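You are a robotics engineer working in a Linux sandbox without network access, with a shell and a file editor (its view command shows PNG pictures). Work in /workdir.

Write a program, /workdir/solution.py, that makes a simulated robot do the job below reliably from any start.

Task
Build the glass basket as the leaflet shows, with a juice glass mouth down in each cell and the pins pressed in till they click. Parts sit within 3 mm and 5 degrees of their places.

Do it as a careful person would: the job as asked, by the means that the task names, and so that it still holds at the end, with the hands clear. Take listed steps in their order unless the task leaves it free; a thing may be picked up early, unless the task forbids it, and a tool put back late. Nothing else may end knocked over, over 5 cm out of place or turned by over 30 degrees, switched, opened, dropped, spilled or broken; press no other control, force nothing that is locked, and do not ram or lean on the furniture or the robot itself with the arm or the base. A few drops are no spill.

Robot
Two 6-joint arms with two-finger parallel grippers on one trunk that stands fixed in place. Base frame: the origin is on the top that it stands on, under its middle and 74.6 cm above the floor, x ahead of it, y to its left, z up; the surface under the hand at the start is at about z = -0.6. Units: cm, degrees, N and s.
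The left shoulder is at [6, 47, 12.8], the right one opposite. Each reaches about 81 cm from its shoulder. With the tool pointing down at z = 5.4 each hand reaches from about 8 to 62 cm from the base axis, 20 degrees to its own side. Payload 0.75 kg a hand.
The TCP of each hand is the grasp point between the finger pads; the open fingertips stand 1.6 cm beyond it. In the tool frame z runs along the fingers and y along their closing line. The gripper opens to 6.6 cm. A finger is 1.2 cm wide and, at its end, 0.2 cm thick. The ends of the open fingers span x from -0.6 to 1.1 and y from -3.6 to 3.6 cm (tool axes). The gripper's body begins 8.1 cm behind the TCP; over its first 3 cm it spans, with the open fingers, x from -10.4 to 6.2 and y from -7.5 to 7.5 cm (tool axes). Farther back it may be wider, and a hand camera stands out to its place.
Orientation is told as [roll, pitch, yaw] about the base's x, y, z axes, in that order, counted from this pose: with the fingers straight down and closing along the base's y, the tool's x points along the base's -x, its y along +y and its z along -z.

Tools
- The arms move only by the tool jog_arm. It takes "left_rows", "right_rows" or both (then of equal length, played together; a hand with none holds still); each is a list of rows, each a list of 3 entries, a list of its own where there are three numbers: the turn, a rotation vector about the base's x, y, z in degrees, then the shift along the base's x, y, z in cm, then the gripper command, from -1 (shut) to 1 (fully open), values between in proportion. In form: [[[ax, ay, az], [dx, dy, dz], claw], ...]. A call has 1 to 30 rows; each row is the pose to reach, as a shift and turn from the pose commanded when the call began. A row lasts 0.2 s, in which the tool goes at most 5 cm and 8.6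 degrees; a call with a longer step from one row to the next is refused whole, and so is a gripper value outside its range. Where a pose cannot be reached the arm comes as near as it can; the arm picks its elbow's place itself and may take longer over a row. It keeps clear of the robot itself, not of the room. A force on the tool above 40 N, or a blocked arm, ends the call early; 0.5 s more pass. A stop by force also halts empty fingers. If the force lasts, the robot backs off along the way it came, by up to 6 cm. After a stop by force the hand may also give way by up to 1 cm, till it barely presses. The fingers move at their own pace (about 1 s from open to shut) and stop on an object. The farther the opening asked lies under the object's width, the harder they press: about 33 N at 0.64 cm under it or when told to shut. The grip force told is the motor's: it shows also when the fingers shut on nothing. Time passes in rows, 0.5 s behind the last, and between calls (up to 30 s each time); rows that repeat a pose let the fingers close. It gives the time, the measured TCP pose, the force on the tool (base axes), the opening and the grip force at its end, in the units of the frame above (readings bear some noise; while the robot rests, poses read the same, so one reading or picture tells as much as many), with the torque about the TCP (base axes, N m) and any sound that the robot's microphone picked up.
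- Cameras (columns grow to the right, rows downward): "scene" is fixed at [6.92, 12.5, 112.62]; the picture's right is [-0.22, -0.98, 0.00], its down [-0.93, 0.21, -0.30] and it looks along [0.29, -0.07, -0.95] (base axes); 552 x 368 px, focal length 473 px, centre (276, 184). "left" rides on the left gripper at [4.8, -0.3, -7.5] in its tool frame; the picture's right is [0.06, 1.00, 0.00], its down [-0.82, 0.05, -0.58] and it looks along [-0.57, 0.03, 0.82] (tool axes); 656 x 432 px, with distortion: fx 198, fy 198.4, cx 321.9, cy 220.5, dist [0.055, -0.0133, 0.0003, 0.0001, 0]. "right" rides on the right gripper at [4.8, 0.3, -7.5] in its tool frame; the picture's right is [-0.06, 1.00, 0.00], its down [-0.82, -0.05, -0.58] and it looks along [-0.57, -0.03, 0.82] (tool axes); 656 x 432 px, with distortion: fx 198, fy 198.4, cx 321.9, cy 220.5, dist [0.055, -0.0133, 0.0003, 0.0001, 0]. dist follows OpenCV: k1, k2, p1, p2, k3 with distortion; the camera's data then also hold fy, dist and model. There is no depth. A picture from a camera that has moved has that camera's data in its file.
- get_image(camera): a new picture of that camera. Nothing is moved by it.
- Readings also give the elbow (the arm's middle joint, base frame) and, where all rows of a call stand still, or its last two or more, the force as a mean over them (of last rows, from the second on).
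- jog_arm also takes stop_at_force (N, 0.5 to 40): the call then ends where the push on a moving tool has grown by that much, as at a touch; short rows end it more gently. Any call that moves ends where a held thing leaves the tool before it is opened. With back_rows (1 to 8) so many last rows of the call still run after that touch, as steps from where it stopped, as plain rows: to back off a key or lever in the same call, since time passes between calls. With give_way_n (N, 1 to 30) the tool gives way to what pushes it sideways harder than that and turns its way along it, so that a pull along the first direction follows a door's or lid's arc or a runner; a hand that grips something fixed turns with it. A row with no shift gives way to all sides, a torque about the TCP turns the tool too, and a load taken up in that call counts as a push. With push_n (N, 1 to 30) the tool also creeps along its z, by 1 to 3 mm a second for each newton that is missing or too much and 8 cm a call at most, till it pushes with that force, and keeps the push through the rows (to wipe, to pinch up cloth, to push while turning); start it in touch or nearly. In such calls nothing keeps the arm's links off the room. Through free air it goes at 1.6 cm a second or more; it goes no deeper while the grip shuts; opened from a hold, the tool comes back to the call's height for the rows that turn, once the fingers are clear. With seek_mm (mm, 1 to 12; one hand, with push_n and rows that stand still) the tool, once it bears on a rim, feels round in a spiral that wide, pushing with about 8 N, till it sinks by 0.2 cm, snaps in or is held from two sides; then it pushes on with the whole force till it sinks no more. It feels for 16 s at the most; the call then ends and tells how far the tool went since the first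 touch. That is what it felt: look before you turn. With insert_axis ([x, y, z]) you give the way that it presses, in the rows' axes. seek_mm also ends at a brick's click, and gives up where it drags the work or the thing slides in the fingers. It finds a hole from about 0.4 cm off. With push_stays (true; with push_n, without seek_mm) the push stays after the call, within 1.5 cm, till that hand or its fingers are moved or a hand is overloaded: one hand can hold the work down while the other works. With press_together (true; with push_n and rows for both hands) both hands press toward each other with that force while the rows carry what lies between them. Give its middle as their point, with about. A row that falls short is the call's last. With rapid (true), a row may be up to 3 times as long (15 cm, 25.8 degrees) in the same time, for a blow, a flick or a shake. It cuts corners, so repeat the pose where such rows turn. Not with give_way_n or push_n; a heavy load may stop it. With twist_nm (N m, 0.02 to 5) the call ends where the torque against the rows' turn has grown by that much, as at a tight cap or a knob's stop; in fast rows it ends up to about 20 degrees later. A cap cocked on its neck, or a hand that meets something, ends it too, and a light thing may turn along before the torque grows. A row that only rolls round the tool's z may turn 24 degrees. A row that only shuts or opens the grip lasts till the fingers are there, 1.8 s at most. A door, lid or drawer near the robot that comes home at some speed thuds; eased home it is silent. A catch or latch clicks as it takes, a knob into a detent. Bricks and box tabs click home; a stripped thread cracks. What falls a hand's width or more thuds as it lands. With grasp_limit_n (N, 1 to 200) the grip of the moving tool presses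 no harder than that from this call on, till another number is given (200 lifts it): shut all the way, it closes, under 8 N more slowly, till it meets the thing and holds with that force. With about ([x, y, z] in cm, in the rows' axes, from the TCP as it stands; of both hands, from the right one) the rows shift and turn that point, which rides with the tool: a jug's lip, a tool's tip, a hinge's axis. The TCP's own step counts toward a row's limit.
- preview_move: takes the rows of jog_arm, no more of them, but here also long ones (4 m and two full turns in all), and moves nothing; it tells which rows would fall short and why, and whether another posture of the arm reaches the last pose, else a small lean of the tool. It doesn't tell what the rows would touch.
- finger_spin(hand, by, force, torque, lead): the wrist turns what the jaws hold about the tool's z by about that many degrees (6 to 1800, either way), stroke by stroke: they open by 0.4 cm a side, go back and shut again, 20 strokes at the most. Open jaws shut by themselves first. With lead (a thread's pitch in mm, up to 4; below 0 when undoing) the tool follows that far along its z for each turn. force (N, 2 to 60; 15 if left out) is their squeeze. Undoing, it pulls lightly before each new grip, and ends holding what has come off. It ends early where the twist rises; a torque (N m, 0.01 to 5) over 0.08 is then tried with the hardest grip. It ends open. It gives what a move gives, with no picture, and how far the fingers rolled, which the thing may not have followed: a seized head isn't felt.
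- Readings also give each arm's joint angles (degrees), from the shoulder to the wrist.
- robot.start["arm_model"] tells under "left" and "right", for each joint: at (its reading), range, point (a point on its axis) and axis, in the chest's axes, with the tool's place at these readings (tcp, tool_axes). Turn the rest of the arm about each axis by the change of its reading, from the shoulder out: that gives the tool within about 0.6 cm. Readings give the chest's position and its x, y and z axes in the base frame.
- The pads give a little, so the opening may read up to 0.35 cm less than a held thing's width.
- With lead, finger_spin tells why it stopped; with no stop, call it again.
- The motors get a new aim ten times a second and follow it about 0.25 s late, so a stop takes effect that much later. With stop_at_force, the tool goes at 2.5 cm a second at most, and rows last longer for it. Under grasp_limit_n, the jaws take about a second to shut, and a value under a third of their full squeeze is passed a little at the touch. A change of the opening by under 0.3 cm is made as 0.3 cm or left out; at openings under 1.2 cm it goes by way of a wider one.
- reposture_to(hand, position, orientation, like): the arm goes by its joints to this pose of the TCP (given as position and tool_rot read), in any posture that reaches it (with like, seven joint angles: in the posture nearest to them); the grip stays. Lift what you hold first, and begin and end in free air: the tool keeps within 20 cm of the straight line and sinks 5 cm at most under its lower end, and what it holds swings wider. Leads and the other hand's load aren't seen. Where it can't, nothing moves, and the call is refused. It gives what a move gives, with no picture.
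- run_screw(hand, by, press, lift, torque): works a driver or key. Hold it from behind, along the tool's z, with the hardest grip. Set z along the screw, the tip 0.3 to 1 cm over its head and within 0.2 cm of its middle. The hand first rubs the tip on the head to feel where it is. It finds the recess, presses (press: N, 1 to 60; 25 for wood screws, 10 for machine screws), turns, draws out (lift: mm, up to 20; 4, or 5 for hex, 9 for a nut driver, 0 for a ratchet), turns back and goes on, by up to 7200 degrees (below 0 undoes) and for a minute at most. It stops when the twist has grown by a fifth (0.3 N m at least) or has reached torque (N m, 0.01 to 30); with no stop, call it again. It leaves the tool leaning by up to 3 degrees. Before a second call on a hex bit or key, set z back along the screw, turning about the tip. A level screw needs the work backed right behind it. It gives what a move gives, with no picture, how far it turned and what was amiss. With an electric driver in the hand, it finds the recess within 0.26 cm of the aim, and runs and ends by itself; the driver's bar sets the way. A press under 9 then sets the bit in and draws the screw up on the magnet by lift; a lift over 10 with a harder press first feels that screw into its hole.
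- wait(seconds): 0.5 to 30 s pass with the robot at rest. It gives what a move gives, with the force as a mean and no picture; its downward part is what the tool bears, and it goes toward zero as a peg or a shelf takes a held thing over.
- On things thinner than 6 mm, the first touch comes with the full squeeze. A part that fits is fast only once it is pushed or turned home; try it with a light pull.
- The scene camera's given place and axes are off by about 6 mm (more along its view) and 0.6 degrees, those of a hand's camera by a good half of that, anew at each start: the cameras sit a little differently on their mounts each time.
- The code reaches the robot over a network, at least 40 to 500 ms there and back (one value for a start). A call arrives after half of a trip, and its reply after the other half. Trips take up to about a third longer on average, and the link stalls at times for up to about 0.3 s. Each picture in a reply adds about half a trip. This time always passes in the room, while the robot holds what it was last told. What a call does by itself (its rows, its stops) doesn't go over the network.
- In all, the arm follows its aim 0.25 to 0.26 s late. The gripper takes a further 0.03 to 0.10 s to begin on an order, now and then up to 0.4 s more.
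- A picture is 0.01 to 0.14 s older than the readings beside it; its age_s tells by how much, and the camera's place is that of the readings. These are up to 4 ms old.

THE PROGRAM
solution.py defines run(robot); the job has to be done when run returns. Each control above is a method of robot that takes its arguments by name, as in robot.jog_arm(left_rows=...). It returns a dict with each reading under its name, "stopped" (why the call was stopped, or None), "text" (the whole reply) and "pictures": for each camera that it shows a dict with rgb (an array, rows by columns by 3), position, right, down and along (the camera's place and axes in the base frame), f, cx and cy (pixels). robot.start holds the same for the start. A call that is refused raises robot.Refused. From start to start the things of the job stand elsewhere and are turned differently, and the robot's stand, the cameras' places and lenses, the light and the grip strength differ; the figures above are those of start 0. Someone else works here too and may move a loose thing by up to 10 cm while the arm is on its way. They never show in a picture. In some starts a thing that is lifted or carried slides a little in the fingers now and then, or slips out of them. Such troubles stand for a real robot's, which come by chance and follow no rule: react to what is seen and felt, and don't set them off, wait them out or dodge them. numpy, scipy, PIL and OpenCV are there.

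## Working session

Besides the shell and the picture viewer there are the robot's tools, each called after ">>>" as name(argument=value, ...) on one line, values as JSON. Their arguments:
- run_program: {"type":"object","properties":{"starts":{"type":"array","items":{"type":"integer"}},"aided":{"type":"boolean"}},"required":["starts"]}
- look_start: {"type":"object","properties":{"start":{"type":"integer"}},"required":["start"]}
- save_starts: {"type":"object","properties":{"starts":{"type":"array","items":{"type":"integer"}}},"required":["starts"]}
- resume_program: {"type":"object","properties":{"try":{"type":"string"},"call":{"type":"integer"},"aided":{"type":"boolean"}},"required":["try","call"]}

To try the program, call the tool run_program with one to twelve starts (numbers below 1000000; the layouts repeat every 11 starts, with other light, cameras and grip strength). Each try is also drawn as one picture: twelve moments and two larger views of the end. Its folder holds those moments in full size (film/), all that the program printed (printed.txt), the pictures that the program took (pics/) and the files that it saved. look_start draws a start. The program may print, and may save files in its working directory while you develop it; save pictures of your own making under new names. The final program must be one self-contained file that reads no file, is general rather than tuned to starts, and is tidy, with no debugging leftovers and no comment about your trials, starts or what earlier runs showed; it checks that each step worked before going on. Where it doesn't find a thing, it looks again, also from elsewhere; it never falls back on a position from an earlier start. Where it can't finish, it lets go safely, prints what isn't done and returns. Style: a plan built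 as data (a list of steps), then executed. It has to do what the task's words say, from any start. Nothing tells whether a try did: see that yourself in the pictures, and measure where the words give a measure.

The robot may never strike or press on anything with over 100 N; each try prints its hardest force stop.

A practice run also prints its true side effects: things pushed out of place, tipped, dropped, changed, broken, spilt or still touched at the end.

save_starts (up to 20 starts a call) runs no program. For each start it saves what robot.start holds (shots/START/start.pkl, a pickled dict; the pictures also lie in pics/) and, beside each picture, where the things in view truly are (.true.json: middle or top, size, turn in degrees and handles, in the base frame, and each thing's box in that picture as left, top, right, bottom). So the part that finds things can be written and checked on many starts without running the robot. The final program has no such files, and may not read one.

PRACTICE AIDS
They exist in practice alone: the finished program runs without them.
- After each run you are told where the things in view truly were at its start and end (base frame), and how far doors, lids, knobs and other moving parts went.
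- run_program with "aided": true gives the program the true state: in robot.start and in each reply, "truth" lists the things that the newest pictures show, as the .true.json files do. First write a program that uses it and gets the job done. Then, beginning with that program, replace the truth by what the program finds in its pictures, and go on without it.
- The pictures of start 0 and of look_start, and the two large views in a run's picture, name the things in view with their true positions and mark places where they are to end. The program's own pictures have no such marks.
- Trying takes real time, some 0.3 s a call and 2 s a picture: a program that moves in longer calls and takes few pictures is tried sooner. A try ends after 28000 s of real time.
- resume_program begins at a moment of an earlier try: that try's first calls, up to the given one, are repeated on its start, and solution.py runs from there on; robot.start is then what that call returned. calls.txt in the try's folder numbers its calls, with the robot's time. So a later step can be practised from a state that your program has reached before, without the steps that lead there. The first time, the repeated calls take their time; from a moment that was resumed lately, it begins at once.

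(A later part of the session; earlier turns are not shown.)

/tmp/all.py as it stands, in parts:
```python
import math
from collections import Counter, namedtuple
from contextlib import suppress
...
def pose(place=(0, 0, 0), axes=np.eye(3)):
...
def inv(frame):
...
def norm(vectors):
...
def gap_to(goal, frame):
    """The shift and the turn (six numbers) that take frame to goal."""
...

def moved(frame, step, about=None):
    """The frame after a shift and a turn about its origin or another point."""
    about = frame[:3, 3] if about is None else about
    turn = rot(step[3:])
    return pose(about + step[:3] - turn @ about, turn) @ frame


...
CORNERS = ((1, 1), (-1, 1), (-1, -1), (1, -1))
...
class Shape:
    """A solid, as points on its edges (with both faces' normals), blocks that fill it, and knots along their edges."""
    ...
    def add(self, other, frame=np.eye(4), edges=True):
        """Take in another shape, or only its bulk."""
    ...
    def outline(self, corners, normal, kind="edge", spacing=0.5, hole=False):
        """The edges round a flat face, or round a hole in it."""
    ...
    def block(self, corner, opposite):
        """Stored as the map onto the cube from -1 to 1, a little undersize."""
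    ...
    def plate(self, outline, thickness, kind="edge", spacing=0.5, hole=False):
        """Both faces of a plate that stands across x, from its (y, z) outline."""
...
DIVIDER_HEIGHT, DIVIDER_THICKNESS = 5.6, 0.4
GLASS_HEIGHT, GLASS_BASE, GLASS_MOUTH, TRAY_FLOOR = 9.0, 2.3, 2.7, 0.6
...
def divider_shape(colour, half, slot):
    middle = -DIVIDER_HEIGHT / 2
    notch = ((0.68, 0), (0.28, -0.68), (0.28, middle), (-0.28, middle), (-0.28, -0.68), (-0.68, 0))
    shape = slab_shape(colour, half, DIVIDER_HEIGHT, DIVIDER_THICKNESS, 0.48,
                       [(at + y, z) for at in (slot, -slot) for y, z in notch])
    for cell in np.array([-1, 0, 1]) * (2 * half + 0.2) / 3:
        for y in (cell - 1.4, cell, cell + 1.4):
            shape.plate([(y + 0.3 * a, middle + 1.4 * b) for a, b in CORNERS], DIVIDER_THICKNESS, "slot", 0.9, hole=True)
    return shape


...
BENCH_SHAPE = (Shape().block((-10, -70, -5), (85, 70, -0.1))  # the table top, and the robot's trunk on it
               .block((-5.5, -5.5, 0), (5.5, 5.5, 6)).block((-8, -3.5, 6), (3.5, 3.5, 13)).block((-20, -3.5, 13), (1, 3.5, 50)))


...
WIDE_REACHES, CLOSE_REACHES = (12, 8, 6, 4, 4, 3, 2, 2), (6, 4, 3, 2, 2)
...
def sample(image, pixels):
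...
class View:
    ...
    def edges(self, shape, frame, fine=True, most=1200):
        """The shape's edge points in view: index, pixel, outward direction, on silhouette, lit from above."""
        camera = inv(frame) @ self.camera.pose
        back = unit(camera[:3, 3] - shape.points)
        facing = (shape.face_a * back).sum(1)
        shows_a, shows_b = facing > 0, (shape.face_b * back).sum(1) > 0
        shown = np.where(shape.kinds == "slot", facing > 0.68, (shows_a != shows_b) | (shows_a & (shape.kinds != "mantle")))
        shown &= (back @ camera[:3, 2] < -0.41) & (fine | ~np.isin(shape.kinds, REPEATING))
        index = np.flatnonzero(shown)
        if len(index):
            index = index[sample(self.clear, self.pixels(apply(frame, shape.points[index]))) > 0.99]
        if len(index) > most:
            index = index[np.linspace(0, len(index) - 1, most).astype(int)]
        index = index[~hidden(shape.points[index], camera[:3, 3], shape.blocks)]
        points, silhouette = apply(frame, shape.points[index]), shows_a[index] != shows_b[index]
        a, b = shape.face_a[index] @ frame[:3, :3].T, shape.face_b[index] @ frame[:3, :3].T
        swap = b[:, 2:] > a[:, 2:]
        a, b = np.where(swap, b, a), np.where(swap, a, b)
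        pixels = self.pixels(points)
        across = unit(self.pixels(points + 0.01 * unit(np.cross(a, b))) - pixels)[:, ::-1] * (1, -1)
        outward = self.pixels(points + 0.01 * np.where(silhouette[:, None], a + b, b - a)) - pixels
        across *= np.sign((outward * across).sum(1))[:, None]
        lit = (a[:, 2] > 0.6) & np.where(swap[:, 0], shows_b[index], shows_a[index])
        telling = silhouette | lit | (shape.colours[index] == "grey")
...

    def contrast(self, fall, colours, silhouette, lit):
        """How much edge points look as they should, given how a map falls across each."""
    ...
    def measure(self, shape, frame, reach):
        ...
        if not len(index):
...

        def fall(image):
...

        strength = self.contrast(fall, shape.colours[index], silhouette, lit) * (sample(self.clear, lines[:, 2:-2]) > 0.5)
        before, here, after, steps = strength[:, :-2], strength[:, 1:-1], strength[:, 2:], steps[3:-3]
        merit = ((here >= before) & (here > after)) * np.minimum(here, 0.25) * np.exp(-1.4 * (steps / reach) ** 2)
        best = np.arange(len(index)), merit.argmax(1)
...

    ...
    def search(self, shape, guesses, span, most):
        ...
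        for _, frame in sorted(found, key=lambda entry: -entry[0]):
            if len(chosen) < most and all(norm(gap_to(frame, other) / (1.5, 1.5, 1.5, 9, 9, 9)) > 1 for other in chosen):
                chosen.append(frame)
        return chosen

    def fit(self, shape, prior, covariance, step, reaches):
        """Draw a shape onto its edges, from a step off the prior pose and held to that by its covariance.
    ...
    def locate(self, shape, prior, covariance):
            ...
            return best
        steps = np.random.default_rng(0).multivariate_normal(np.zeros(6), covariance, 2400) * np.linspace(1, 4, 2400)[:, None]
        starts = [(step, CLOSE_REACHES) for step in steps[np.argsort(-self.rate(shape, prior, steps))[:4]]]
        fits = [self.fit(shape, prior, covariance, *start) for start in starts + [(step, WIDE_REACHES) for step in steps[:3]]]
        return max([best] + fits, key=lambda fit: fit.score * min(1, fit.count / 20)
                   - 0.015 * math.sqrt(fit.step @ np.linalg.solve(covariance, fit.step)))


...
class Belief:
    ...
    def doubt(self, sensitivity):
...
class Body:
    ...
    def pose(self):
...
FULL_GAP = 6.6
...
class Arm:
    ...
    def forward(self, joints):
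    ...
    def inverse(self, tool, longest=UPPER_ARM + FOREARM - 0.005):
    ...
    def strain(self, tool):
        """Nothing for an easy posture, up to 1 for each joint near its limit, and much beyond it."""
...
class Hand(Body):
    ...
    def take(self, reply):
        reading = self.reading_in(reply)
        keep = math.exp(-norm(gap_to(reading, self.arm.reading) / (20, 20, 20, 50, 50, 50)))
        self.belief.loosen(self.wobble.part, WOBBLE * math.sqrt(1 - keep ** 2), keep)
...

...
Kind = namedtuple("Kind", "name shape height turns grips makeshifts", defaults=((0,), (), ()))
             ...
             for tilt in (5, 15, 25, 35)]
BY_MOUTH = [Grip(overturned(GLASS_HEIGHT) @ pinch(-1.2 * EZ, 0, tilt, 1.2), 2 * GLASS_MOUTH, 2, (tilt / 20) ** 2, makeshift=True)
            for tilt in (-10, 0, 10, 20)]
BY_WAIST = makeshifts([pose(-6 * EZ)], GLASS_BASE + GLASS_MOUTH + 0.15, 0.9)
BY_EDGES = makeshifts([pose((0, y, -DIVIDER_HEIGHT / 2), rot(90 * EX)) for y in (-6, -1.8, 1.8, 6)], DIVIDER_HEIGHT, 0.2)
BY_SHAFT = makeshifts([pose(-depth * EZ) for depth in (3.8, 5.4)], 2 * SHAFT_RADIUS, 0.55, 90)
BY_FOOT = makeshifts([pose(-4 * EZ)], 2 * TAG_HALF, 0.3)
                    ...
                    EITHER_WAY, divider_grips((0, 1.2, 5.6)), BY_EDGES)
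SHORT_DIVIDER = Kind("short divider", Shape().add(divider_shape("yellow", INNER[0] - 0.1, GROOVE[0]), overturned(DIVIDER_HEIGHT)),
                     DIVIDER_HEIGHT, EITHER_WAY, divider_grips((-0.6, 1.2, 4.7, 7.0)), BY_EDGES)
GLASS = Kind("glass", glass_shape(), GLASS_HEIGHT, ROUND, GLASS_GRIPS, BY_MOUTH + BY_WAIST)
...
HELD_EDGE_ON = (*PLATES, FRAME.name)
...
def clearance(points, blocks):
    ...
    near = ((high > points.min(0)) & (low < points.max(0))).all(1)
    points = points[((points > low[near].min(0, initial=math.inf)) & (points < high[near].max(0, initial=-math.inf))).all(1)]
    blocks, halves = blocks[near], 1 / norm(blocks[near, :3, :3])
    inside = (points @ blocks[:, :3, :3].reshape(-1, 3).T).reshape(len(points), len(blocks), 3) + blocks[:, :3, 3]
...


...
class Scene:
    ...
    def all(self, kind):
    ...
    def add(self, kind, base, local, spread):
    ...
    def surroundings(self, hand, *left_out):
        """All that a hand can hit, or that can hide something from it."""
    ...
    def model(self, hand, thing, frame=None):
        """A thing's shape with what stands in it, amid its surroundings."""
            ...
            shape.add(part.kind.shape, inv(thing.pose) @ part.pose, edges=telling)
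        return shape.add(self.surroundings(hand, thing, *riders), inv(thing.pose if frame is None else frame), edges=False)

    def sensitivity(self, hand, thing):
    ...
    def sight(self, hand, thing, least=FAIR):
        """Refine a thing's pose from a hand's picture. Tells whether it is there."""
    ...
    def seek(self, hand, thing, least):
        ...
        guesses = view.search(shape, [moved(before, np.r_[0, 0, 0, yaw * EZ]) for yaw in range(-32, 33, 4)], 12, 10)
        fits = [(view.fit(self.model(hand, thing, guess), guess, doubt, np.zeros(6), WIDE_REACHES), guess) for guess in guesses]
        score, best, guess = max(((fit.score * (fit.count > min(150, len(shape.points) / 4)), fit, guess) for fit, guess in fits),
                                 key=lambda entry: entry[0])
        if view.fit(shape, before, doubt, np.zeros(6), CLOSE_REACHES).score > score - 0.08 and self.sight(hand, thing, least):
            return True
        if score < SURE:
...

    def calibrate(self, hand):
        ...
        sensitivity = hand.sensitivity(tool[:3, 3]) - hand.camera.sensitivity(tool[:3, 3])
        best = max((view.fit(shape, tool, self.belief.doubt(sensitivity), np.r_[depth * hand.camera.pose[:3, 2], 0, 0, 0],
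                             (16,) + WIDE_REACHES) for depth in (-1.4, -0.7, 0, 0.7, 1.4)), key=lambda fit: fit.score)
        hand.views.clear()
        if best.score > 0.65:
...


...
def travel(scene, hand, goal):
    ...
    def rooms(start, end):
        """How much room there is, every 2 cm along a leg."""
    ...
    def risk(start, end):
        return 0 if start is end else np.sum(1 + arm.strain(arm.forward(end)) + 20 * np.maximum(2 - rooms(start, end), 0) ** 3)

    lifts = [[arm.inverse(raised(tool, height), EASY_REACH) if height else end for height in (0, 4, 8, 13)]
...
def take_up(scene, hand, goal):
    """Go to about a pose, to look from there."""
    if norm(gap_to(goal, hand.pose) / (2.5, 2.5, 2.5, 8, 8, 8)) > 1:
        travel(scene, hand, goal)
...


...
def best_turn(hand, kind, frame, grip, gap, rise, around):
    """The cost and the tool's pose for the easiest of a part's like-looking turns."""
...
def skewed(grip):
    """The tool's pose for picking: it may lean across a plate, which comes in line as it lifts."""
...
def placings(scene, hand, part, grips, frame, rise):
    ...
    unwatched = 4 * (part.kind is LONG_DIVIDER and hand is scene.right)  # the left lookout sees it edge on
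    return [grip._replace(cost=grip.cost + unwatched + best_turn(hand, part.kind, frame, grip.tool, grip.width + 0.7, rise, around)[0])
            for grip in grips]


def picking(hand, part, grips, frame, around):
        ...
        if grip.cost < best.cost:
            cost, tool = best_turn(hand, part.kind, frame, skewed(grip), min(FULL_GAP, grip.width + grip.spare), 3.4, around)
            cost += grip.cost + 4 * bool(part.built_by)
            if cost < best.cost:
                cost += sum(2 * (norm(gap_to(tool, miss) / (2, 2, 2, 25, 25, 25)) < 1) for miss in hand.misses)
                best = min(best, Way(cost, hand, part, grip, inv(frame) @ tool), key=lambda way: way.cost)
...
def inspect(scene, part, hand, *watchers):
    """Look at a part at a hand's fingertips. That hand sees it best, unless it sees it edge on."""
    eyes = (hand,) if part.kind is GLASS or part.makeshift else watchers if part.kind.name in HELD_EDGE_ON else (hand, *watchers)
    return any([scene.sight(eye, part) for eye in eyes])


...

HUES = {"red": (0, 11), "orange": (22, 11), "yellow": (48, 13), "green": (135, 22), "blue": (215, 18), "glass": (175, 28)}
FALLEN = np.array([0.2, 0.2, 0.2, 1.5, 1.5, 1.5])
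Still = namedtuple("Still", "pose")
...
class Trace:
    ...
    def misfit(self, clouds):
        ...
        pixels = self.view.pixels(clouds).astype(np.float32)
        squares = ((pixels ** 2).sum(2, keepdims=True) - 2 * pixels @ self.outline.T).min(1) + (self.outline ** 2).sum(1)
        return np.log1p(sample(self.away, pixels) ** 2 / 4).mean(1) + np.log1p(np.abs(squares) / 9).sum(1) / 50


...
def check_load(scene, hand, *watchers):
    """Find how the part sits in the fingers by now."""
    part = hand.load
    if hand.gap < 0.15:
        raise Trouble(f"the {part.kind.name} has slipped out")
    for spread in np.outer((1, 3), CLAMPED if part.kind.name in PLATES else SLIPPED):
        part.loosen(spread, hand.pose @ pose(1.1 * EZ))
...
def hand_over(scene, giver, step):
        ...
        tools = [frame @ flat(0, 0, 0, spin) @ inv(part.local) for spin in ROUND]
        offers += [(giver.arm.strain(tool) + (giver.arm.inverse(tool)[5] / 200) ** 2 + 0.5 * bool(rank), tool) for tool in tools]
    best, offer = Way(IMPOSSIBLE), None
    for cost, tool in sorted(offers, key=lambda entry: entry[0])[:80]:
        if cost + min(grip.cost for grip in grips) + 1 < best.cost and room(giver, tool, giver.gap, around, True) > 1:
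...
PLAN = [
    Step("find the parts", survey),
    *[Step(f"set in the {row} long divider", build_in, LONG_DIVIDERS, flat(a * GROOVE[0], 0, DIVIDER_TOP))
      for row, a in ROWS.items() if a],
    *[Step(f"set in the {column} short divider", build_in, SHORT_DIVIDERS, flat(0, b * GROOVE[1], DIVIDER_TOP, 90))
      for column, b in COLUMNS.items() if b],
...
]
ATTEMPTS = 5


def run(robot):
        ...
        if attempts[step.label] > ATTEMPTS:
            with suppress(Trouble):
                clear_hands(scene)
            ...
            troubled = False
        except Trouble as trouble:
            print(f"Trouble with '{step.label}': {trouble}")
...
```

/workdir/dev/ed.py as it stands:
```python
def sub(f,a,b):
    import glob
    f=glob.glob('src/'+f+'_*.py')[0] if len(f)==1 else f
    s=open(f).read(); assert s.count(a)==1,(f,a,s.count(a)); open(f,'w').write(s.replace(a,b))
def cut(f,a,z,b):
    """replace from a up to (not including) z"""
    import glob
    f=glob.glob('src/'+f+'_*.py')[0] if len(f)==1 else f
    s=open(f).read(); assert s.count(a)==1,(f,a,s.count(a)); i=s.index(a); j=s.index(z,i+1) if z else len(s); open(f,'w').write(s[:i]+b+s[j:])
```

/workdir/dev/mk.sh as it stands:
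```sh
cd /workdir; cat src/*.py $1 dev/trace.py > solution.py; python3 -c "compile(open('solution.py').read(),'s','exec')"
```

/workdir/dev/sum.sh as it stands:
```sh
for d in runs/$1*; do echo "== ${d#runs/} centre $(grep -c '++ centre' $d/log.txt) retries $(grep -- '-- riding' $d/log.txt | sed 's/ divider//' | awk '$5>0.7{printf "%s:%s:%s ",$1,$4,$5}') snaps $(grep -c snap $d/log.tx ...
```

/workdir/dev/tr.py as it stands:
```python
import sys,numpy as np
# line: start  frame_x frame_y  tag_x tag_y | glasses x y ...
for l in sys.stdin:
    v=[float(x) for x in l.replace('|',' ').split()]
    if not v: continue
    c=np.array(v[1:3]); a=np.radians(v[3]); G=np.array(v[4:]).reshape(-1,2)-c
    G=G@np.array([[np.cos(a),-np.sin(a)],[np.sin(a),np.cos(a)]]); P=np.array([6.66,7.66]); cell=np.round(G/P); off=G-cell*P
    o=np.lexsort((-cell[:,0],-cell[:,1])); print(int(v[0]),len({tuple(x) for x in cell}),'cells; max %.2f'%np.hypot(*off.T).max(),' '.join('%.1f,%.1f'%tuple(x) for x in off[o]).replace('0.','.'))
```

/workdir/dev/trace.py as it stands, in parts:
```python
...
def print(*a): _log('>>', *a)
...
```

```bash
cd /workdir && cat > /tmp/e2.py <<'EOF'
import sys; sys.path.insert(0,'dev')
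from ed import *
sub('a','import math\n','''"""Builds the glass basket: four dividers, nine glasses mouth down, the frame, four pins and the tag.

Everything is found by fitting models of the parts to the edges in the hand cameras' pictures. The same fits show
how far the arms' readings and the cameras' mounts are off. PLAN, at the end of the file, lists the steps; run()
takes them in order, and takes a step again where its check fails. Units: cm, degrees and N.
"""

import math
''')
sub('c','''            shape.plate([(y + 0.3 * a, middle + 1.4 * b) for a, b in CORNERS], DIVIDER_THICKNESS, "slot", 0.9, hole=True)
''','''            window = [(y + 0.3 * a, middle + 1.4 * b) for a, b in CORNERS]
            shape.plate(window, DIVIDER_THICKNESS, "slot", 0.9, hole=True)
''')
sub('c','''.block((-8, -3.5, 6), (3.5, 3.5, 13)).block(''','''.block((-8, -3.5, 6), (3.5, 3.5, 13))
               .block(''')
sub('d','''        shown = np.where(shape.kinds == "slot", facing > 0.68, (shows_a != shows_b) | (shows_a & (shape.kinds != "mantle")))
''','''        shown = np.where(shape.kinds == "slot", facing > 0.68,
                         (shows_a != shows_b) | (shows_a & (shape.kinds != "mantle")))
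''')
sub('d','''        strength = self.contrast(fall, shape.colours[index], silhouette, lit) * (sample(self.clear, lines[:, 2:-2]) > 0.5)
''','''        strength = self.contrast(fall, shape.colours[index], silhouette, lit)
        strength *= sample(self.clear, lines[:, 2:-2]) > 0.5
''')
sub('d','''            if len(chosen) < most and all(norm(gap_to(frame, other) / (1.5, 1.5, 1.5, 9, 9, 9)) > 1 for other in chosen):
''','''            if len(chosen) < most and all(apart(frame, other, 1.5, 9) > 1 for other in chosen):
''')
sub('a','''def moved(frame,''','''def apart(frame, other, length, angle):
    """How far two poses are apart, counted in a length and an angle."""
    return norm(gap_to(frame, other) / np.repeat((length, angle), 3))


def moved(frame,''')
sub('f','norm(gap_to(reading, self.arm.reading) / (20, 20, 20, 50, 50, 50))','apart(reading, self.arm.reading, 20, 50)')
sub('h','norm(gap_to(goal, hand.pose) / (2.5, 2.5, 2.5, 8, 8, 8))','apart(goal, hand.pose, 2.5, 8)')
sub('h','norm(gap_to(tool, miss) / (2, 2, 2, 25, 25, 25))','apart(tool, miss, 2, 25)')
sub('d','''        steps = np.random.default_rng(0).multivariate_normal(np.zeros(6), covariance, 2400) * np.linspace(1, 4, 2400)[:, None]
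''','''        steps = np.random.default_rng(0).multivariate_normal(np.zeros(6), covariance, 2400)
        steps *= np.linspace(1, 4, len(steps))[:, None]
''')
sub('d','''        fits = [self.fit(shape, prior, covariance, *start) for start in starts + [(step, WIDE_REACHES) for step in steps[:3]]]
''','''        starts += [(step, WIDE_REACHES) for step in steps[:3]]
        fits = [self.fit(shape, prior, covariance, *start) for start in starts]
''')
sub('g','''2 * GLASS_MOUTH, 2, (tilt / 20) ** 2, makeshift=True)
            for''','''2 * GLASS_MOUTH, 2,
                 (tilt / 20) ** 2, makeshift=True)
            for''')
sub('g','''for y in (-6, -1.8, 1.8, 6)], DIVIDER_HEIGHT, 0.2)''','''for y in (-6, -1.8, 1.8, 6)],
                      DIVIDER_HEIGHT, 0.2)''')
sub('g','''SHORT_DIVIDER = Kind("short divider", Shape()''','''SHORT_DIVIDER = Kind("short divider",
                     Shape()''')
sub('g','''    points = points[((points > low[near].min(0, initial=math.inf)) & (points < high[near].max(0, initial=-math.inf))).all(1)]
''','''    low, high = low[near].min(0, initial=math.inf), high[near].max(0, initial=-math.inf)
    points = points[((points > low) & (points < high)).all(1)]
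''')
sub('g','''        return shape.add(self.surroundings(hand, thing, *riders), inv(thing.pose if frame is None else frame), edges=False)
''','''        frame = thing.pose if frame is None else frame
        return shape.add(self.surroundings(hand, thing, *riders), inv(frame), edges=False)
''')
sub('g','''        fits = [(view.fit(self.model(hand, thing, guess), guess, doubt, np.zeros(6), WIDE_REACHES), guess) for guess in guesses]
        score, best, guess = max(((fit.score * (fit.count > min(150, len(shape.points) / 4)), fit, guess) for fit, guess in fits),
                                 key=lambda entry: entry[0])
        if view.fit(shape, before, doubt, np.zeros(6), CLOSE_REACHES).score > score - 0.08 and self.sight(hand, thing, least):
''','''        fits = [view.fit(self.model(hand, thing, guess), guess, doubt, np.zeros(6), WIDE_REACHES) for guess in guesses]
        scores = [fit.score * (fit.count > min(150, len(shape.points) / 4)) for fit in fits]
        score, best, guess = max(zip(scores, fits, guesses), key=lambda entry: entry[0])
        unmoved = view.fit(shape, before, doubt, np.zeros(6), CLOSE_REACHES)
        if unmoved.score > score - 0.08 and self.sight(hand, thing, least):
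''')
sub('g','''        best = max((view.fit(shape, tool, self.belief.doubt(sensitivity), np.r_[depth * hand.camera.pose[:3, 2], 0, 0, 0],
                             (16,) + WIDE_REACHES) for depth in (-1.4, -0.7, 0, 0.7, 1.4)), key=lambda fit: fit.score)
''','''        steps = np.outer((-1.4, -0.7, 0, 0.7, 1.4), np.r_[hand.camera.pose[:3, 2], 0, 0, 0])
        best = max((view.fit(shape, tool, self.belief.doubt(sensitivity), step, (16, *WIDE_REACHES)) for step in steps),
                   key=lambda fit: fit.score)
''')
sub('h','''        return 0 if start is end else np.sum(1 + arm.strain(arm.forward(end)) + 20 * np.maximum(2 - rooms(start, end), 0) ** 3)
''','''        if start is end:
            return 0
        return np.sum(1 + arm.strain(arm.forward(end)) + 20 * np.maximum(2 - rooms(start, end), 0) ** 3)
''')
sub('h','''    return [grip._replace(cost=grip.cost + unwatched + best_turn(hand, part.kind, frame, grip.tool, grip.width + 0.7, rise, around)[0])
            for grip in grips]
''','''    costs = [best_turn(hand, part.kind, frame, grip.tool, grip.width + 0.7, rise, around)[0] for grip in grips]
    return [grip._replace(cost=grip.cost + unwatched + cost) for grip, cost in zip(grips, costs)]
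''')
sub('h','''            cost, tool = best_turn(hand, part.kind, frame, skewed(grip), min(FULL_GAP, grip.width + grip.spare), 3.4, around)
''','''            gap = min(FULL_GAP, grip.width + grip.spare)
            cost, tool = best_turn(hand, part.kind, frame, skewed(grip), gap, 3.4, around)
''')
sub('i','''    eyes = (hand,) if part.kind is GLASS or part.makeshift else watchers if part.kind.name in HELD_EDGE_ON else (hand, *watchers)
    return any([scene.sight(eye, part) for eye in eyes])
''','''    if part.kind is GLASS or part.makeshift:
        return scene.sight(hand, part)
    eyes = watchers if part.kind.name in HELD_EDGE_ON else (hand, *watchers)
    return any([scene.sight(eye, part) for eye in eyes])
''')
sub('j','''"green": (135, 22), "blue"''','''"green": (135, 22),
        "blue"''')
sub('j','''        squares = ((pixels ** 2).sum(2, keepdims=True) - 2 * pixels @ self.outline.T).min(1) + (self.outline ** 2).sum(1)
''','''        squares = ((pixels ** 2).sum(2, keepdims=True) - 2 * pixels @ self.outline.T).min(1)
        squares += (self.outline ** 2).sum(1)
''')
sub('k','''        offers += [(giver.arm.strain(tool) + (giver.arm.inverse(tool)[5] / 200) ** 2 + 0.5 * bool(rank), tool) for tool in tools]
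''','''        offers += [(giver.arm.strain(tool) + (giver.arm.inverse(tool)[5] / 200) ** 2 + 0.5 * bool(rank), tool)
                   for tool in tools]
''')
sub('k','''    part = hand.load
    base, local = part.home
    tool = best_turn(hand, part.kind, base.pose @ local, inv(part.local), hand.gap + 0.7, 5, scene.surroundings(None, part))[1]
''','''    part, around = hand.load, scene.surroundings(None, hand.load)
    base, local = part.home
    tool = best_turn(hand, part.kind, base.pose @ local, inv(part.local), hand.gap + 0.7, 5, around)[1]
''')
sub('l','''ATTEMPTS = 5
''','''ATTEMPTS = 5
SETBACKS = (Trouble, ValueError, cv2.error)  # the latter two from a picture that makes no sense
''')
sub('l','with suppress(Trouble):','with suppress(*SETBACKS):')
sub('l','except Trouble as trouble:','except SETBACKS as trouble:')
EOF
python3 /tmp/e2.py; cat src/*.py > /tmp/all.py; python3 dev/unused.py; awk 'length>120' /tmp/all.py; sh dev/mk.sh; python3 -c "
import numpy as np; print(issubclass(np.linalg.LinAlgError, ValueError))
exec(open('/tmp/all.py').read()); print(len(PLAN))"; rm -f log.txt; cp -r src bak/src_029
```

```text
unused def run
Counter({110: 56, 120: 6})
True
25
```

>>> run_program(starts=[44,45,46,47,48,49,50,51,52,53,54])

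```text
start 44: the program ran to its end; ended at 1370 s after 791 calls; force stops 0; side effects: none; picture: runs/029_start44/film.png
truly, at the start (base frame, cm): 
truly, at the end (base frame, cm): glass basket middle [32.0, -0.6, 2.6], turned -94.0 degrees; long divider middle [35.8, -0.8, 2.5], turned -94.0 degrees; short divider middle [32.7, 3.2, 2.5], turned 176.0 degrees; long divider middle [29.0, -0.4, 2.5], turned -94.0 degrees; short divider middle [32.2, -4.5, 2.5], turned 176.0 degrees; juice glass middle [32.9, 6.9, 4.3], turned -83.0 degrees; juice glass middle [39.6, 6.5, 4.3], turned -81.0 degrees; juice glass middle [26.3, 7.3, 4.3], turned -126.0 degrees; juice glass middle [39.2, -0.9, 4.3], turned 74.0 degrees; juice glass middle [26.0, 0.0, 4.3], turned 91.0 degrees; juice glass middle [32.5, -0.3, 4.3], turned 134.0 degrees; juice glass middle [25.2, -7.6, 4.3], turned 105.0 degrees; juice glass middle [32.0, -8.1, 4.3], turned 120.0 degrees; juice glass middle [38.5, -8.6, 4.3], turned 117.0 degrees; basket extender middle [32.4, -0.6, 7.8], turned -94.0 degrees; basket tag middle [20.7, 0.2, 3.6], turned -94.0 degrees
built 25 / 25 troubles 0

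start 45: the program ran to its end; ended at 1172 s after 781 calls; force stops 0; side effects: none; picture: runs/029_start45/film.png
truly, at the start (base frame, cm): 
truly, at the end (base frame, cm): glass basket middle [33.6, 5.8, 3.3], turned -80.0 degrees; long divider middle [37.2, 6.4, 3.2], turned -80.0 degrees; short divider middle [33.3, 9.7, 3.2], turned 10.0 degrees; long divider middle [30.7, 5.3, 3.2], turned -80.0 degrees; short divider middle [34.6, 2.1, 3.2], turned 9.0 degrees; juice glass middle [26.1, 12.3, 5.0], turned -78.0 degrees; juice glass middle [32.8, 13.1, 5.0], turned -108.0 degrees; juice glass middle [39.3, 14.5, 5.0], turned -93.0 degrees; juice glass middle [27.5, 4.6, 5.0], turned 111.0 degrees; juice glass middle [35.2, -1.6, 5.0], turned 127.0 degrees; juice glass middle [28.7, -2.7, 5.0], turned 126.0 degrees; juice glass middle [40.7, 7.0, 5.0], turned 142.0 degrees; juice glass middle [34.1, 5.8, 5.0], turned 141.0 degrees; juice glass middle [42.1, -0.5, 5.0], turned 141.0 degrees; basket extender middle [34.0, 5.8, 8.5], turned -81.0 degrees; basket tag middle [22.3, 4.0, 4.3], turned -80.0 degrees
built 25 / 25 troubles 1 713 the pin has not clicked home

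start 46: the program ran to its end; ended at 1394 s after 865 calls; force stops 2, the hardest at 41 N; side effects: none; picture: runs/029_start46/film.png
truly, at the start (base frame, cm): 
truly, at the end (base frame, cm): glass basket middle [33.8, -1.2, 3.3], turned -99.0 degrees; long divider middle [37.4, -1.8, 3.2], turned -99.0 degrees; short divider middle [34.7, 2.6, 3.2], turned 171.0 degrees; long divider middle [30.8, -0.8, 3.2], turned -99.0 degrees; short divider middle [33.6, -5.0, 3.2], turned 171.0 degrees; juice glass middle [42.1, 5.0, 5.0], turned -68.0 degrees; juice glass middle [35.4, 6.2, 5.0], turned -99.0 degrees; juice glass middle [28.9, 7.6, 5.0], turned -129.0 degrees; juice glass middle [40.9, -2.3, 5.0], turned 64.0 degrees; juice glass middle [34.1, -1.0, 5.0], turned 110.0 degrees; juice glass middle [26.4, -7.5, 5.0], turned 110.0 degrees; juice glass middle [27.6, -0.1, 5.0], turned 94.0 degrees; juice glass middle [33.0, -8.7, 5.0], turned 110.0 degrees; juice glass middle [39.6, -9.8, 5.0], turned 109.0 degrees; basket extender middle [34.2, -1.3, 8.5], turned -99.0 degrees; basket tag middle [22.5, 0.6, 4.3], turned -100.0 degrees
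built 25 / 25 troubles 2 809 stopped in row 11 (left hand): the force on the tool passed its limit at 41 N (the rea

start 47: the program ran to its end; ended at 1206 s after 770 calls; force stops 0; side effects: none; picture: runs/029_start47/film.png
truly, at the start (base frame, cm): 
truly, at the end (base frame, cm): glass basket middle [27.9, 7.9, 2.6], turned -92.0 degrees; long divider middle [31.6, 7.8, 2.5], turned -92.0 degrees; short divider middle [28.4, 11.7, 2.5], turned 178.0 degrees; long divider middle [24.9, 8.0, 2.5], turned -93.0 degrees; short divider middle [28.0, 4.1, 2.5], turned -2.0 degrees; juice glass middle [35.2, 15.1, 4.3], turned -46.0 degrees; juice glass middle [28.6, 15.4, 4.3], turned -77.0 degrees; juice glass middle [21.9, 15.7, 4.3], turned -74.0 degrees; juice glass middle [35.0, 7.5, 4.3], turned 162.0 degrees; juice glass middle [28.1, 0.3, 4.3], turned 103.0 degrees; juice glass middle [21.4, 0.6, 4.3], turned 87.0 degrees; juice glass middle [21.7, 8.2, 4.3], turned 72.0 degrees; juice glass middle [34.7, -0.1, 4.3], turned 72.0 degrees; juice glass middle [28.3, 8.1, 4.3], turned 117.0 degrees; basket extender middle [28.2, 7.9, 7.8], turned -92.0 degrees; basket tag middle [16.4, 8.3, 3.6], turned -92.0 degrees
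built 25 / 25 troubles 1 521 stopped in row 5 (left hand): the held thing left the tool; the commanded pose is now

start 48: the program ran to its end; ended at 1239 s after 743 calls; force stops 0; side effects: none; picture: runs/029_start48/film.png
truly, at the start (base frame, cm): 
truly, at the end (base frame, cm): glass basket middle [34.0, 6.6, 3.3], turned -85.0 degrees; long divider middle [37.7, 6.9, 3.2], turned -85.0 degrees; short divider middle [34.0, 10.5, 3.2], turned 5.0 degrees; long divider middle [31.0, 6.4, 3.2], turned -85.0 degrees; short divider middle [34.7, 2.8, 3.2], turned 5.0 degrees; juice glass middle [40.4, 14.8, 5.0], turned -48.0 degrees; juice glass middle [27.1, 13.6, 5.0], turned -62.0 degrees; juice glass middle [33.7, 14.2, 5.0], turned -92.0 degrees; juice glass middle [41.1, 7.3, 5.0], turned 41.0 degrees; juice glass middle [35.1, -0.8, 5.0], turned 103.0 degrees; juice glass middle [28.5, -1.4, 5.0], turned 102.0 degrees; juice glass middle [34.5, 6.8, 5.0], turned 102.0 degrees; juice glass middle [27.7, 6.1, 5.0], turned 87.0 degrees; juice glass middle [41.8, -0.3, 5.0], turned 102.0 degrees; basket extender middle [34.4, 6.7, 8.5], turned -85.0 degrees; basket tag middle [22.5, 5.6, 4.3], turned -85.0 degrees
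built 25 / 25 troubles 0

start 49: the program ran to its end; ended at 1216 s after 805 calls; force stops 0; side effects: none; picture: runs/029_start49/film.png
truly, at the start (base frame, cm): 
truly, at the end (base frame, cm): glass basket middle [29.2, -1.2, 3.4], turned -92.0 degrees; long divider middle [32.9, -1.3, 3.3], turned -91.0 degrees; short divider middle [29.7, 2.8, 3.3], turned 178.0 degrees; long divider middle [26.2, -1.1, 3.3], turned -92.0 degrees; short divider middle [29.5, -5.0, 3.3], turned -2.0 degrees; juice glass middle [36.5, 6.2, 5.1], turned -66.0 degrees; juice glass middle [29.9, 6.5, 5.1], turned -108.0 degrees; juice glass middle [23.1, 6.6, 5.1], turned -110.0 degrees; juice glass middle [29.3, -8.9, 5.1], turned 114.0 degrees; juice glass middle [22.8, -1.1, 5.1], turned 107.0 degrees; juice glass middle [22.7, -8.5, 5.1], turned 122.0 degrees; juice glass middle [36.1, -8.9, 5.1], turned 90.0 degrees; juice glass middle [29.6, -1.3, 5.1], turned 121.0 degrees; juice glass middle [36.4, -1.4, 5.1], turned 106.0 degrees; basket extender middle [29.6, -1.2, 8.6], turned -92.0 degrees; basket tag middle [17.7, -0.8, 4.4], turned -91.0 degrees
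built 25 / 25 troubles 1 356 the glass is not where it was

start 50: the program ran to its end; ended at 1351 s after 799 calls; force stops 0; side effects: none; picture: runs/029_start50/film.png
truly, at the start (base frame, cm): 
truly, at the end (base frame, cm): glass basket middle [30.2, 2.8, 2.9], turned -83.0 degrees; long divider middle [33.9, 3.3, 2.8], turned -83.0 degrees; short divider middle [30.1, 6.8, 2.8], turned 7.0 degrees; long divider middle [27.2, 2.5, 2.8], turned -83.0 degrees; short divider middle [31.1, -0.9, 2.8], turned 6.0 degrees; juice glass middle [23.1, 9.7, 4.6], turned -72.0 degrees; juice glass middle [36.4, 11.3, 4.6], turned -71.0 degrees; juice glass middle [29.7, 10.5, 4.6], turned -120.0 degrees; juice glass middle [38.1, -4.1, 4.6], turned 98.0 degrees; juice glass middle [24.0, 2.3, 4.6], turned 114.0 degrees; juice glass middle [31.5, -4.9, 4.6], turned 129.0 degrees; juice glass middle [37.4, 3.8, 4.6], turned 84.0 degrees; juice glass middle [25.0, -5.5, 4.6], turned 114.0 degrees; juice glass middle [30.5, 3.0, 4.6], turned 144.0 degrees; basket extender middle [30.6, 2.9, 8.1], turned -83.0 degrees; basket tag middle [18.8, 1.4, 3.9], turned -83.0 degrees
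built 25 / 25 troubles 1 748 the pin has not clicked home

start 51: the program ran to its end; ended at 1401 s after 761 calls; force stops 0; side effects: none; picture: runs/029_start51/film.png
truly, at the start (base frame, cm): 
truly, at the end (base frame, cm): glass basket middle [32.3, 5.6, 3.3], turned -103.0 degrees; long divider middle [36.0, 4.7, 3.2], turned -103.0 degrees; short divider middle [33.6, 9.2, 3.2], turned -13.0 degrees; long divider middle [29.4, 6.2, 3.2], turned -103.0 degrees; short divider middle [31.9, 1.7, 3.2], turned 167.0 degrees; juice glass middle [41.0, 11.5, 5.0], turned -76.0 degrees; juice glass middle [34.5, 12.8, 5.0], turned -76.0 degrees; juice glass middle [27.9, 14.4, 5.0], turned -106.0 degrees; juice glass middle [37.6, -3.3, 5.0], turned 65.0 degrees; juice glass middle [32.7, 5.6, 5.0], turned 109.0 degrees; juice glass middle [24.7, -0.4, 5.0], turned 95.0 degrees; juice glass middle [39.2, 4.2, 5.0], turned 65.0 degrees; juice glass middle [26.3, 7.0, 5.0], turned 79.0 degrees; juice glass middle [31.0, -1.8, 5.0], turned 110.0 degrees; basket extender middle [32.7, 5.5, 8.5], turned -103.0 degrees; basket tag middle [21.2, 8.2, 4.3], turned -103.0 degrees
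built 25 / 25 troubles 0

start 52: the program ran to its end; ended at 1157 s after 799 calls; force stops 0; side effects: none; picture: runs/029_start52/film.png
truly, at the start (base frame, cm): 
truly, at the end (base frame, cm): glass basket middle [28.4, 5.4, 3.4], turned -89.0 degrees; long divider middle [32.2, 5.4, 3.3], turned -89.0 degrees; short divider middle [28.7, 9.2, 3.3], turned 0.0 degrees; long divider middle [25.5, 5.3, 3.3], turned -90.0 degrees; short divider middle [28.8, 1.6, 3.3], turned 1.0 degrees; juice glass middle [35.5, 13.1, 5.1], turned -62.0 degrees; juice glass middle [28.7, 12.8, 5.1], turned -106.0 degrees; juice glass middle [22.1, 12.9, 5.1], turned -106.0 degrees; juice glass middle [22.2, 5.4, 5.1], turned 93.0 degrees; juice glass middle [22.3, -2.3, 5.1], turned 92.0 degrees; juice glass middle [35.7, -2.0, 5.1], turned 107.0 degrees; juice glass middle [35.5, 5.6, 5.1], turned 78.0 degrees; juice glass middle [29.0, 5.3, 5.1], turned 123.0 degrees; juice glass middle [28.9, -2.0, 5.1], turned 137.0 degrees; basket extender middle [28.8, 5.3, 8.6], turned -89.0 degrees; basket tag middle [16.9, 5.2, 4.4], turned -89.0 degrees
built 25 / 25 troubles 0

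start 53: the program ran to its end; ended at 308 s after 162 calls; force stops 0; side effects: gr rack is still touched; picture: runs/029_start53/film.png
truly, at the start (base frame, cm): 
truly, at the end (base frame, cm): 
built 3 / 25 troubles 6 162 left hand out of reach, approached as far as the arm can

start 54: the program ran to its end; ended at 1285 s after 803 calls; force stops 0; side effects: none; picture: runs/029_start54/film.png
truly, at the start (base frame, cm): 
truly, at the end (base frame, cm): glass basket middle [33.7, 3.6, 2.6], turned -88.0 degrees; long divider middle [37.5, 3.8, 2.5], turned -88.0 degrees; short divider middle [33.9, 7.5, 2.5], turned 2.0 degrees; long divider middle [30.8, 3.6, 2.5], turned -88.0 degrees; short divider middle [34.2, -0.3, 2.5], turned 2.0 degrees; juice glass middle [40.4, 11.4, 4.3], turned -56.0 degrees; juice glass middle [33.9, 11.1, 4.3], turned -102.0 degrees; juice glass middle [27.4, 11.1, 4.3], turned -101.0 degrees; juice glass middle [27.6, 3.5, 4.3], turned 89.0 degrees; juice glass middle [27.8, -4.0, 4.3], turned 89.0 degrees; juice glass middle [34.5, -3.9, 4.3], turned 119.0 degrees; juice glass middle [40.8, 4.0, 4.3], turned 74.0 degrees; juice glass middle [34.2, 3.6, 4.3], turned 119.0 degrees; juice glass middle [41.2, -3.9, 4.3], turned 94.0 degrees; basket extender middle [34.1, 3.6, 7.8], turned -88.0 degrees; basket tag middle [22.3, 3.4, 3.6], turned -88.0 degrees
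built 25 / 25 troubles 1 434 the glass is not where it was
```

```bash
cd /workdir && cat > dev/truth029.txt <<'EOF'
44 32.4 -0.6 -4 32.9 6.9 39.6 6.5 26.3 7.3 39.2 -0.9 26.0 0.0 32.5 -0.3 25.2 -7.6 32.0 -8.1 38.5 -8.6
45 34.0 5.83 9.5 26.1 12.3 32.8 13.1 39.3 14.5 27.5 4.6 35.2 -1.6 28.7 -2.7 40.7 7.0 34.1 5.8 42.1 -0.5
46 34.15 -1.27 -9 42.1 5.0 35.4 6.2 28.9 7.6 40.9 -2.3 34.1 -1.0 26.4 -7.5 27.6 -0.1 33.0 -8.7 39.6 -9.8
47 28.23 7.9 -2.3 35.2 15.1 28.6 15.4 21.9 15.7 35.0 7.5 28.1 0.3 21.4 0.6 21.7 8.2 34.7 -0.1 28.3 8.1
48 34.37 6.66 5 40.4 14.8 27.1 13.6 33.7 14.2 41.1 7.3 35.1 -0.8 28.5 -1.4 34.5 6.8 27.7 6.1 41.8 -0.3
49 29.57 -1.18 -1.7 36.5 6.2 29.9 6.5 23.1 6.6 29.3 -8.9 22.8 -1.1 22.7 -8.5 36.1 -8.9 29.6 -1.3 36.4 -1.4
50 30.57 2.9 6.9 23.1 9.7 36.4 11.3 29.7 10.5 38.1 -4.1 24.0 2.3 31.5 -4.9 37.4 3.8 25.0 -5.5 30.5 3.0
51 32.7 5.48 -13 41.0 11.5 34.5 12.8 27.9 14.4 37.6 -3.3 32.7 5.6 24.7 -0.4 39.2 4.2 26.3 7.0 31.0 -1.8
52 28.8 5.36 0.6 35.5 13.1 28.7 12.8 22.1 12.9 22.2 5.4 22.3 -2.3 35.7 -2.0 35.5 5.6 29.0 5.3 28.9 -2.0
54 34.1 3.63 1.7 40.4 11.4 33.9 11.1 27.4 11.1 27.6 3.5 27.8 -4.0 34.5 -3.9 40.8 4.0 34.2 3.6 41.2 -3.9
EOF
python3 dev/tr.py < dev/truth029.txt; sh dev/sum.sh 029; cat dev/l.sh
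```

```text
44 9 cells; max 0.32 .0,-.1 -.0,-.1 .0,-.2 .1,.2 .1,.3 .2,.2 -.0,.1 .1,.2 -.0,.2
45 9 cells; max 0.30 -.0,.0 .0,-.3 -.1,.0 .1,.0 .1,-.0 .0,-.1 .3,.1 -.0,.1 .0,.1
46 9 cells; max 0.31 .2,-.2 .1,-.1 .1,.3 .2,.0 -.1,.3 .0,.1 .1,.1 .0,.1 -.0,.3
47 9 cells; max 0.21 .0,-.2 .1,-.2 .0,-.1 .1,-.1 .1,.2 .1,.0 .1,-.1 .2,.1 .1,.1
48 9 cells; max 0.19 .1,-.1 -.0,-.1 .0,-.1 .1,.1 .1,.1 -.0,.0 .1,.1 .1,.2 .1,.1
49 9 cells; max 0.17 .0,-.1 .1,.0 -.0,-.1 .2,-.0 .0,-.1 -.1,-.1 .1,.1 -.0,-.1 .0,.1
50 9 cells; max 0.24 .1,-.0 .0,-.0 .1,-.0 .2,.1 -.1,.1 .1,.2 -.0,-.2 -.0,-.2 .1,-.0
51 9 cells; max 0.23 .1,.1 .1,-.1 -.0,-.0 -.0,.2 -.0,.1 .1,.0 .1,.2 -.0,.2 .2,.1
52 9 cells; max 0.30 .1,.0 -.0,-.2 .0,-.1 .0,.2 .2,-.1 .1,.1 .2,.2 .0,.3 .1,.1
54 9 cells; max 0.26 -.1,-.1 .0,-.2 .2,.0 .0,.2 .1,-.0 .2,.1 .2,-.1 .2,.1 .1,.2
== 029_start44 centre 2 retries  snaps 4
== 029_start45 centre 0 retries  snaps 4
713 the pin has not clicked home
== 029_start46 centre 0 retries 71:long:0.93 85:long:0.75 97:long:0.8 108:long:0.98  snaps 4
742 stopped in row 11 (right hand): the force on the tool passed its limit at 41 N (the readings are
809 stopped in row 11 (left hand): the force on the tool passed its limit at 41 N (the readings are 
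== 029_start47 centre 0 retries  snaps 4
521 stopped in row 5 (left hand): the held thing left the tool
== 029_start48 centre 0 retries  snaps 4
== 029_start49 centre 2 retries  snaps 4
356 the glass is not where it was
== 029_start50 centre 1 retries  snaps 4
748 the pin has not clicked home
== 029_start51 centre 0 retries  snaps 4
== 029_start52 centre 3 retries  snaps 4
== 029_start53 centre 0 retries  snaps 0
95 the left hand has met something
109 the basket is not to be seen
124 the basket is not to be seen
139 the basket is not to be seen
154 the basket is not to be seen
162 !! {'left hand out of reach, approached as far as the arm can': 'row 1 (row 1: the arm is stretc
162 left hand out of reach, approached as far as the arm can
== 029_start54 centre 1 retries  snaps 4
434 the glass is not where it was
awk -v a=$2 -v b=$3 '$1>=a && $1<=b' runs/$1/log.txt | grep -v -E "${4:-^$}" | sed 's/sight //; s/right/R/; s/left/L/; s/ True//; s/ divider//; s/ x[0-9]* / /' | cut -c1-135
```

```bash
cd /workdir && tail -42 runs/029_start53/log.txt | cut -c1-190
```

```text
128 travel right [30.1 -.44 30.2] off [.25 .14 -.14 -.01 -.07 -.24] q [63 24 44 -1 90 -2]
129 seek right pic129 basket False 0.28 n240 x11 [-14.8 -9.5 .07 .04 -.07 30.2] at [33.1 6.12 6.35]
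130 travel right [32.1 -4.31 29] off [.08 -.09 -.01 -.23 -.04 -.55] q [54 12 67 13 75 -31]
131 seek right pic131 basket False 0.30 n480 x11 [-13.4 10 -.14 -.15 .05 -29.8] at [33.1 6.12 6.35]
132 travel right [32.8 .17 27.3] off [-.11 -.05 -.18 -.01 .05 .2] q [61 13 72 -0 57 -3]
133 seek right pic133 basket False 0.22 n540 x11 [-9.02 7.65 -.15 -.1 .11 31.6] at [33.1 6.12 6.35]
134 travel right [22.7 -5.59 30.2] off [-.01 -0 .22 .19 -.07 .33] q [72 6 71 -8 83 19]
135 seek right pic135 basket False 0.29 n670 x11 [-5.88 9.91 -.01 .11 -.06 35.4] at [33.1 6.12 6.35]
136 travel right [35.9 -6.38 30.2] off [.09 -.08 -.08 -.08 .12 -.39] q [52 19 53 2 88 -10]
137 seek right pic137 basket False 0.25 n292 x11 [-15.2 -10.1 .02 .03 -.15 29.5] at [33.1 6.12 6.35]
138 travel right [28.1 -1.37 27.3] off [.04 -.01 -.09 -.42 .12 -.34] q [56 10 76 22 65 -43]
139 seek right pic139 basket False 0.38 n254 x11 [-14 -10.4 .11 .07 -.43 33.8] at [33.1 6.12 6.35]
139 ?? TROUBLE the basket is not to be seen
139 >> Trouble with 'set in the left short divider': the basket is not to be seen
140 grip left 0 1.46 24.7 moved [.16 .15 -.29 .36 .14 .32]
141 travel right [16.1 -9.88 30.3] off [-.22 .04 .09 -.07 -.02 .64] q [76 -18 102 -3 58 2]
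142 seek right pic142 basket False 0.26 n675 x11 [-11 6.98 -.05 -.02 .02 36.4] at [33.1 6.12 6.35]
143 travel right [30.1 -.44 30.2] off [.13 .02 .01 .22 -.07 .2] q [63 24 44 -1 90 -2]
144 seek right pic144 basket False 0.28 n198 x11 [-15.3 -10.7 .03 .01 -.07 25.5] at [33.1 6.12 6.35]
145 travel right [32.1 -4.31 29] off [.09 -.02 -.14 -.32 .14 -.55] q [54 12 67 13 75 -31]
146 seek right pic146 basket False 0.28 n287 x11 [-15.2 -13.4 .15 .12 -.08 3.15] at [33.1 6.12 6.35]
147 travel right [32.8 .17 27.3] off [-.13 -.03 -.15 -.07 .16 .27] q [61 13 72 -0 58 -3]
148 seek right pic148 basket False 0.37 n126 x11 [-13.6 -7.32 -.14 -.16 -0 -24.3] at [33.1 6.12 6.35]
149 travel right [22.7 -5.59 30.2] off [-.16 -.01 .3 .39 -.12 .06] q [72 5 71 -8 83 19]
150 seek right pic150 basket False 0.30 n665 x11 [-5.88 9.88 -.02 .05 -.1 35.3] at [33.1 6.12 6.35]
151 travel right [35.9 -6.38 30.2] off [.2 -.01 -.16 -.16 -.05 -.16] q [52 19 53 2 87 -11]
152 seek right pic152 basket False 0.27 n258 x11 [-14.9 -11.1 .07 .07 -.05 27.5] at [33.1 6.12 6.35]
153 travel right [18.3 1.88 27.3] off [-.15 .08 -.02 -.18 .2 .59] q [84 9 78 -23 63 38]
154 seek right pic154 basket False 0.22 n515 x11 [-5.62 10 -.17 -.06 .13 34.3] at [33.1 6.12 6.35]
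154 ?? TROUBLE the basket is not to be seen
154 >> Trouble with 'set in the left short divider': the basket is not to be seen
155 grip left 0 1.46 24.0 moved [.13 .12 -.28 .29 .26 .27]
156 travel left [55.6 7.95 12.3] off [.34 .47 .92 -.75 -.66 .72] q [-30 55 24 -25 85 63]
157 slide left [55.6 7.95 9.34] off [.52 .55 .15 -.27 -.33 .89] F [3.1 1.8 6.4] gap 0.3
158 slide left [55.6 7.95 9.34] off [.59 .61 .01 -.15 -.17 .99] F [1 3 4.7] gap 0.3
159 slide left [55.6 7.95 9.34] off [.55 .62 -.02 .27 .23 .58] F [-7.9 9.2 3] gap 0.32
160 slide left [55.6 7.95 9.34] off [-.41 -.28 -.56 .51 .59 .15] F [9.9 -3.4 -.7] gap 0.32
161 slide left [55.6 7.95 5.34] off [.03 .28 -.27 .15 .06 .12] F [-7.3 8.4 2.9] gap 0.32
162 !! {'left hand out of reach, approached as far as the arm can': 'row 1 (row 1: the arm is stretched; short by 0.0 cm and 3.0 degrees)'}
162 ?? TROUBLE left hand out of reach, approached as far as the arm can
162 >> Not done: set in the left short divider; set in the right short divider; stand a glass mouth down in the rear left cell; stand a glass mouth down in the middle left cell; stand a glas
162 cal [.65 .02 .37 -2.03 .12 4.35 .09 -.05 .15 -.03] [-.35 -.16 .12 .84 1.03 2.13 -.1 0 -.21 .03] table -0.6255633893035858 cpu 111.22984678
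```

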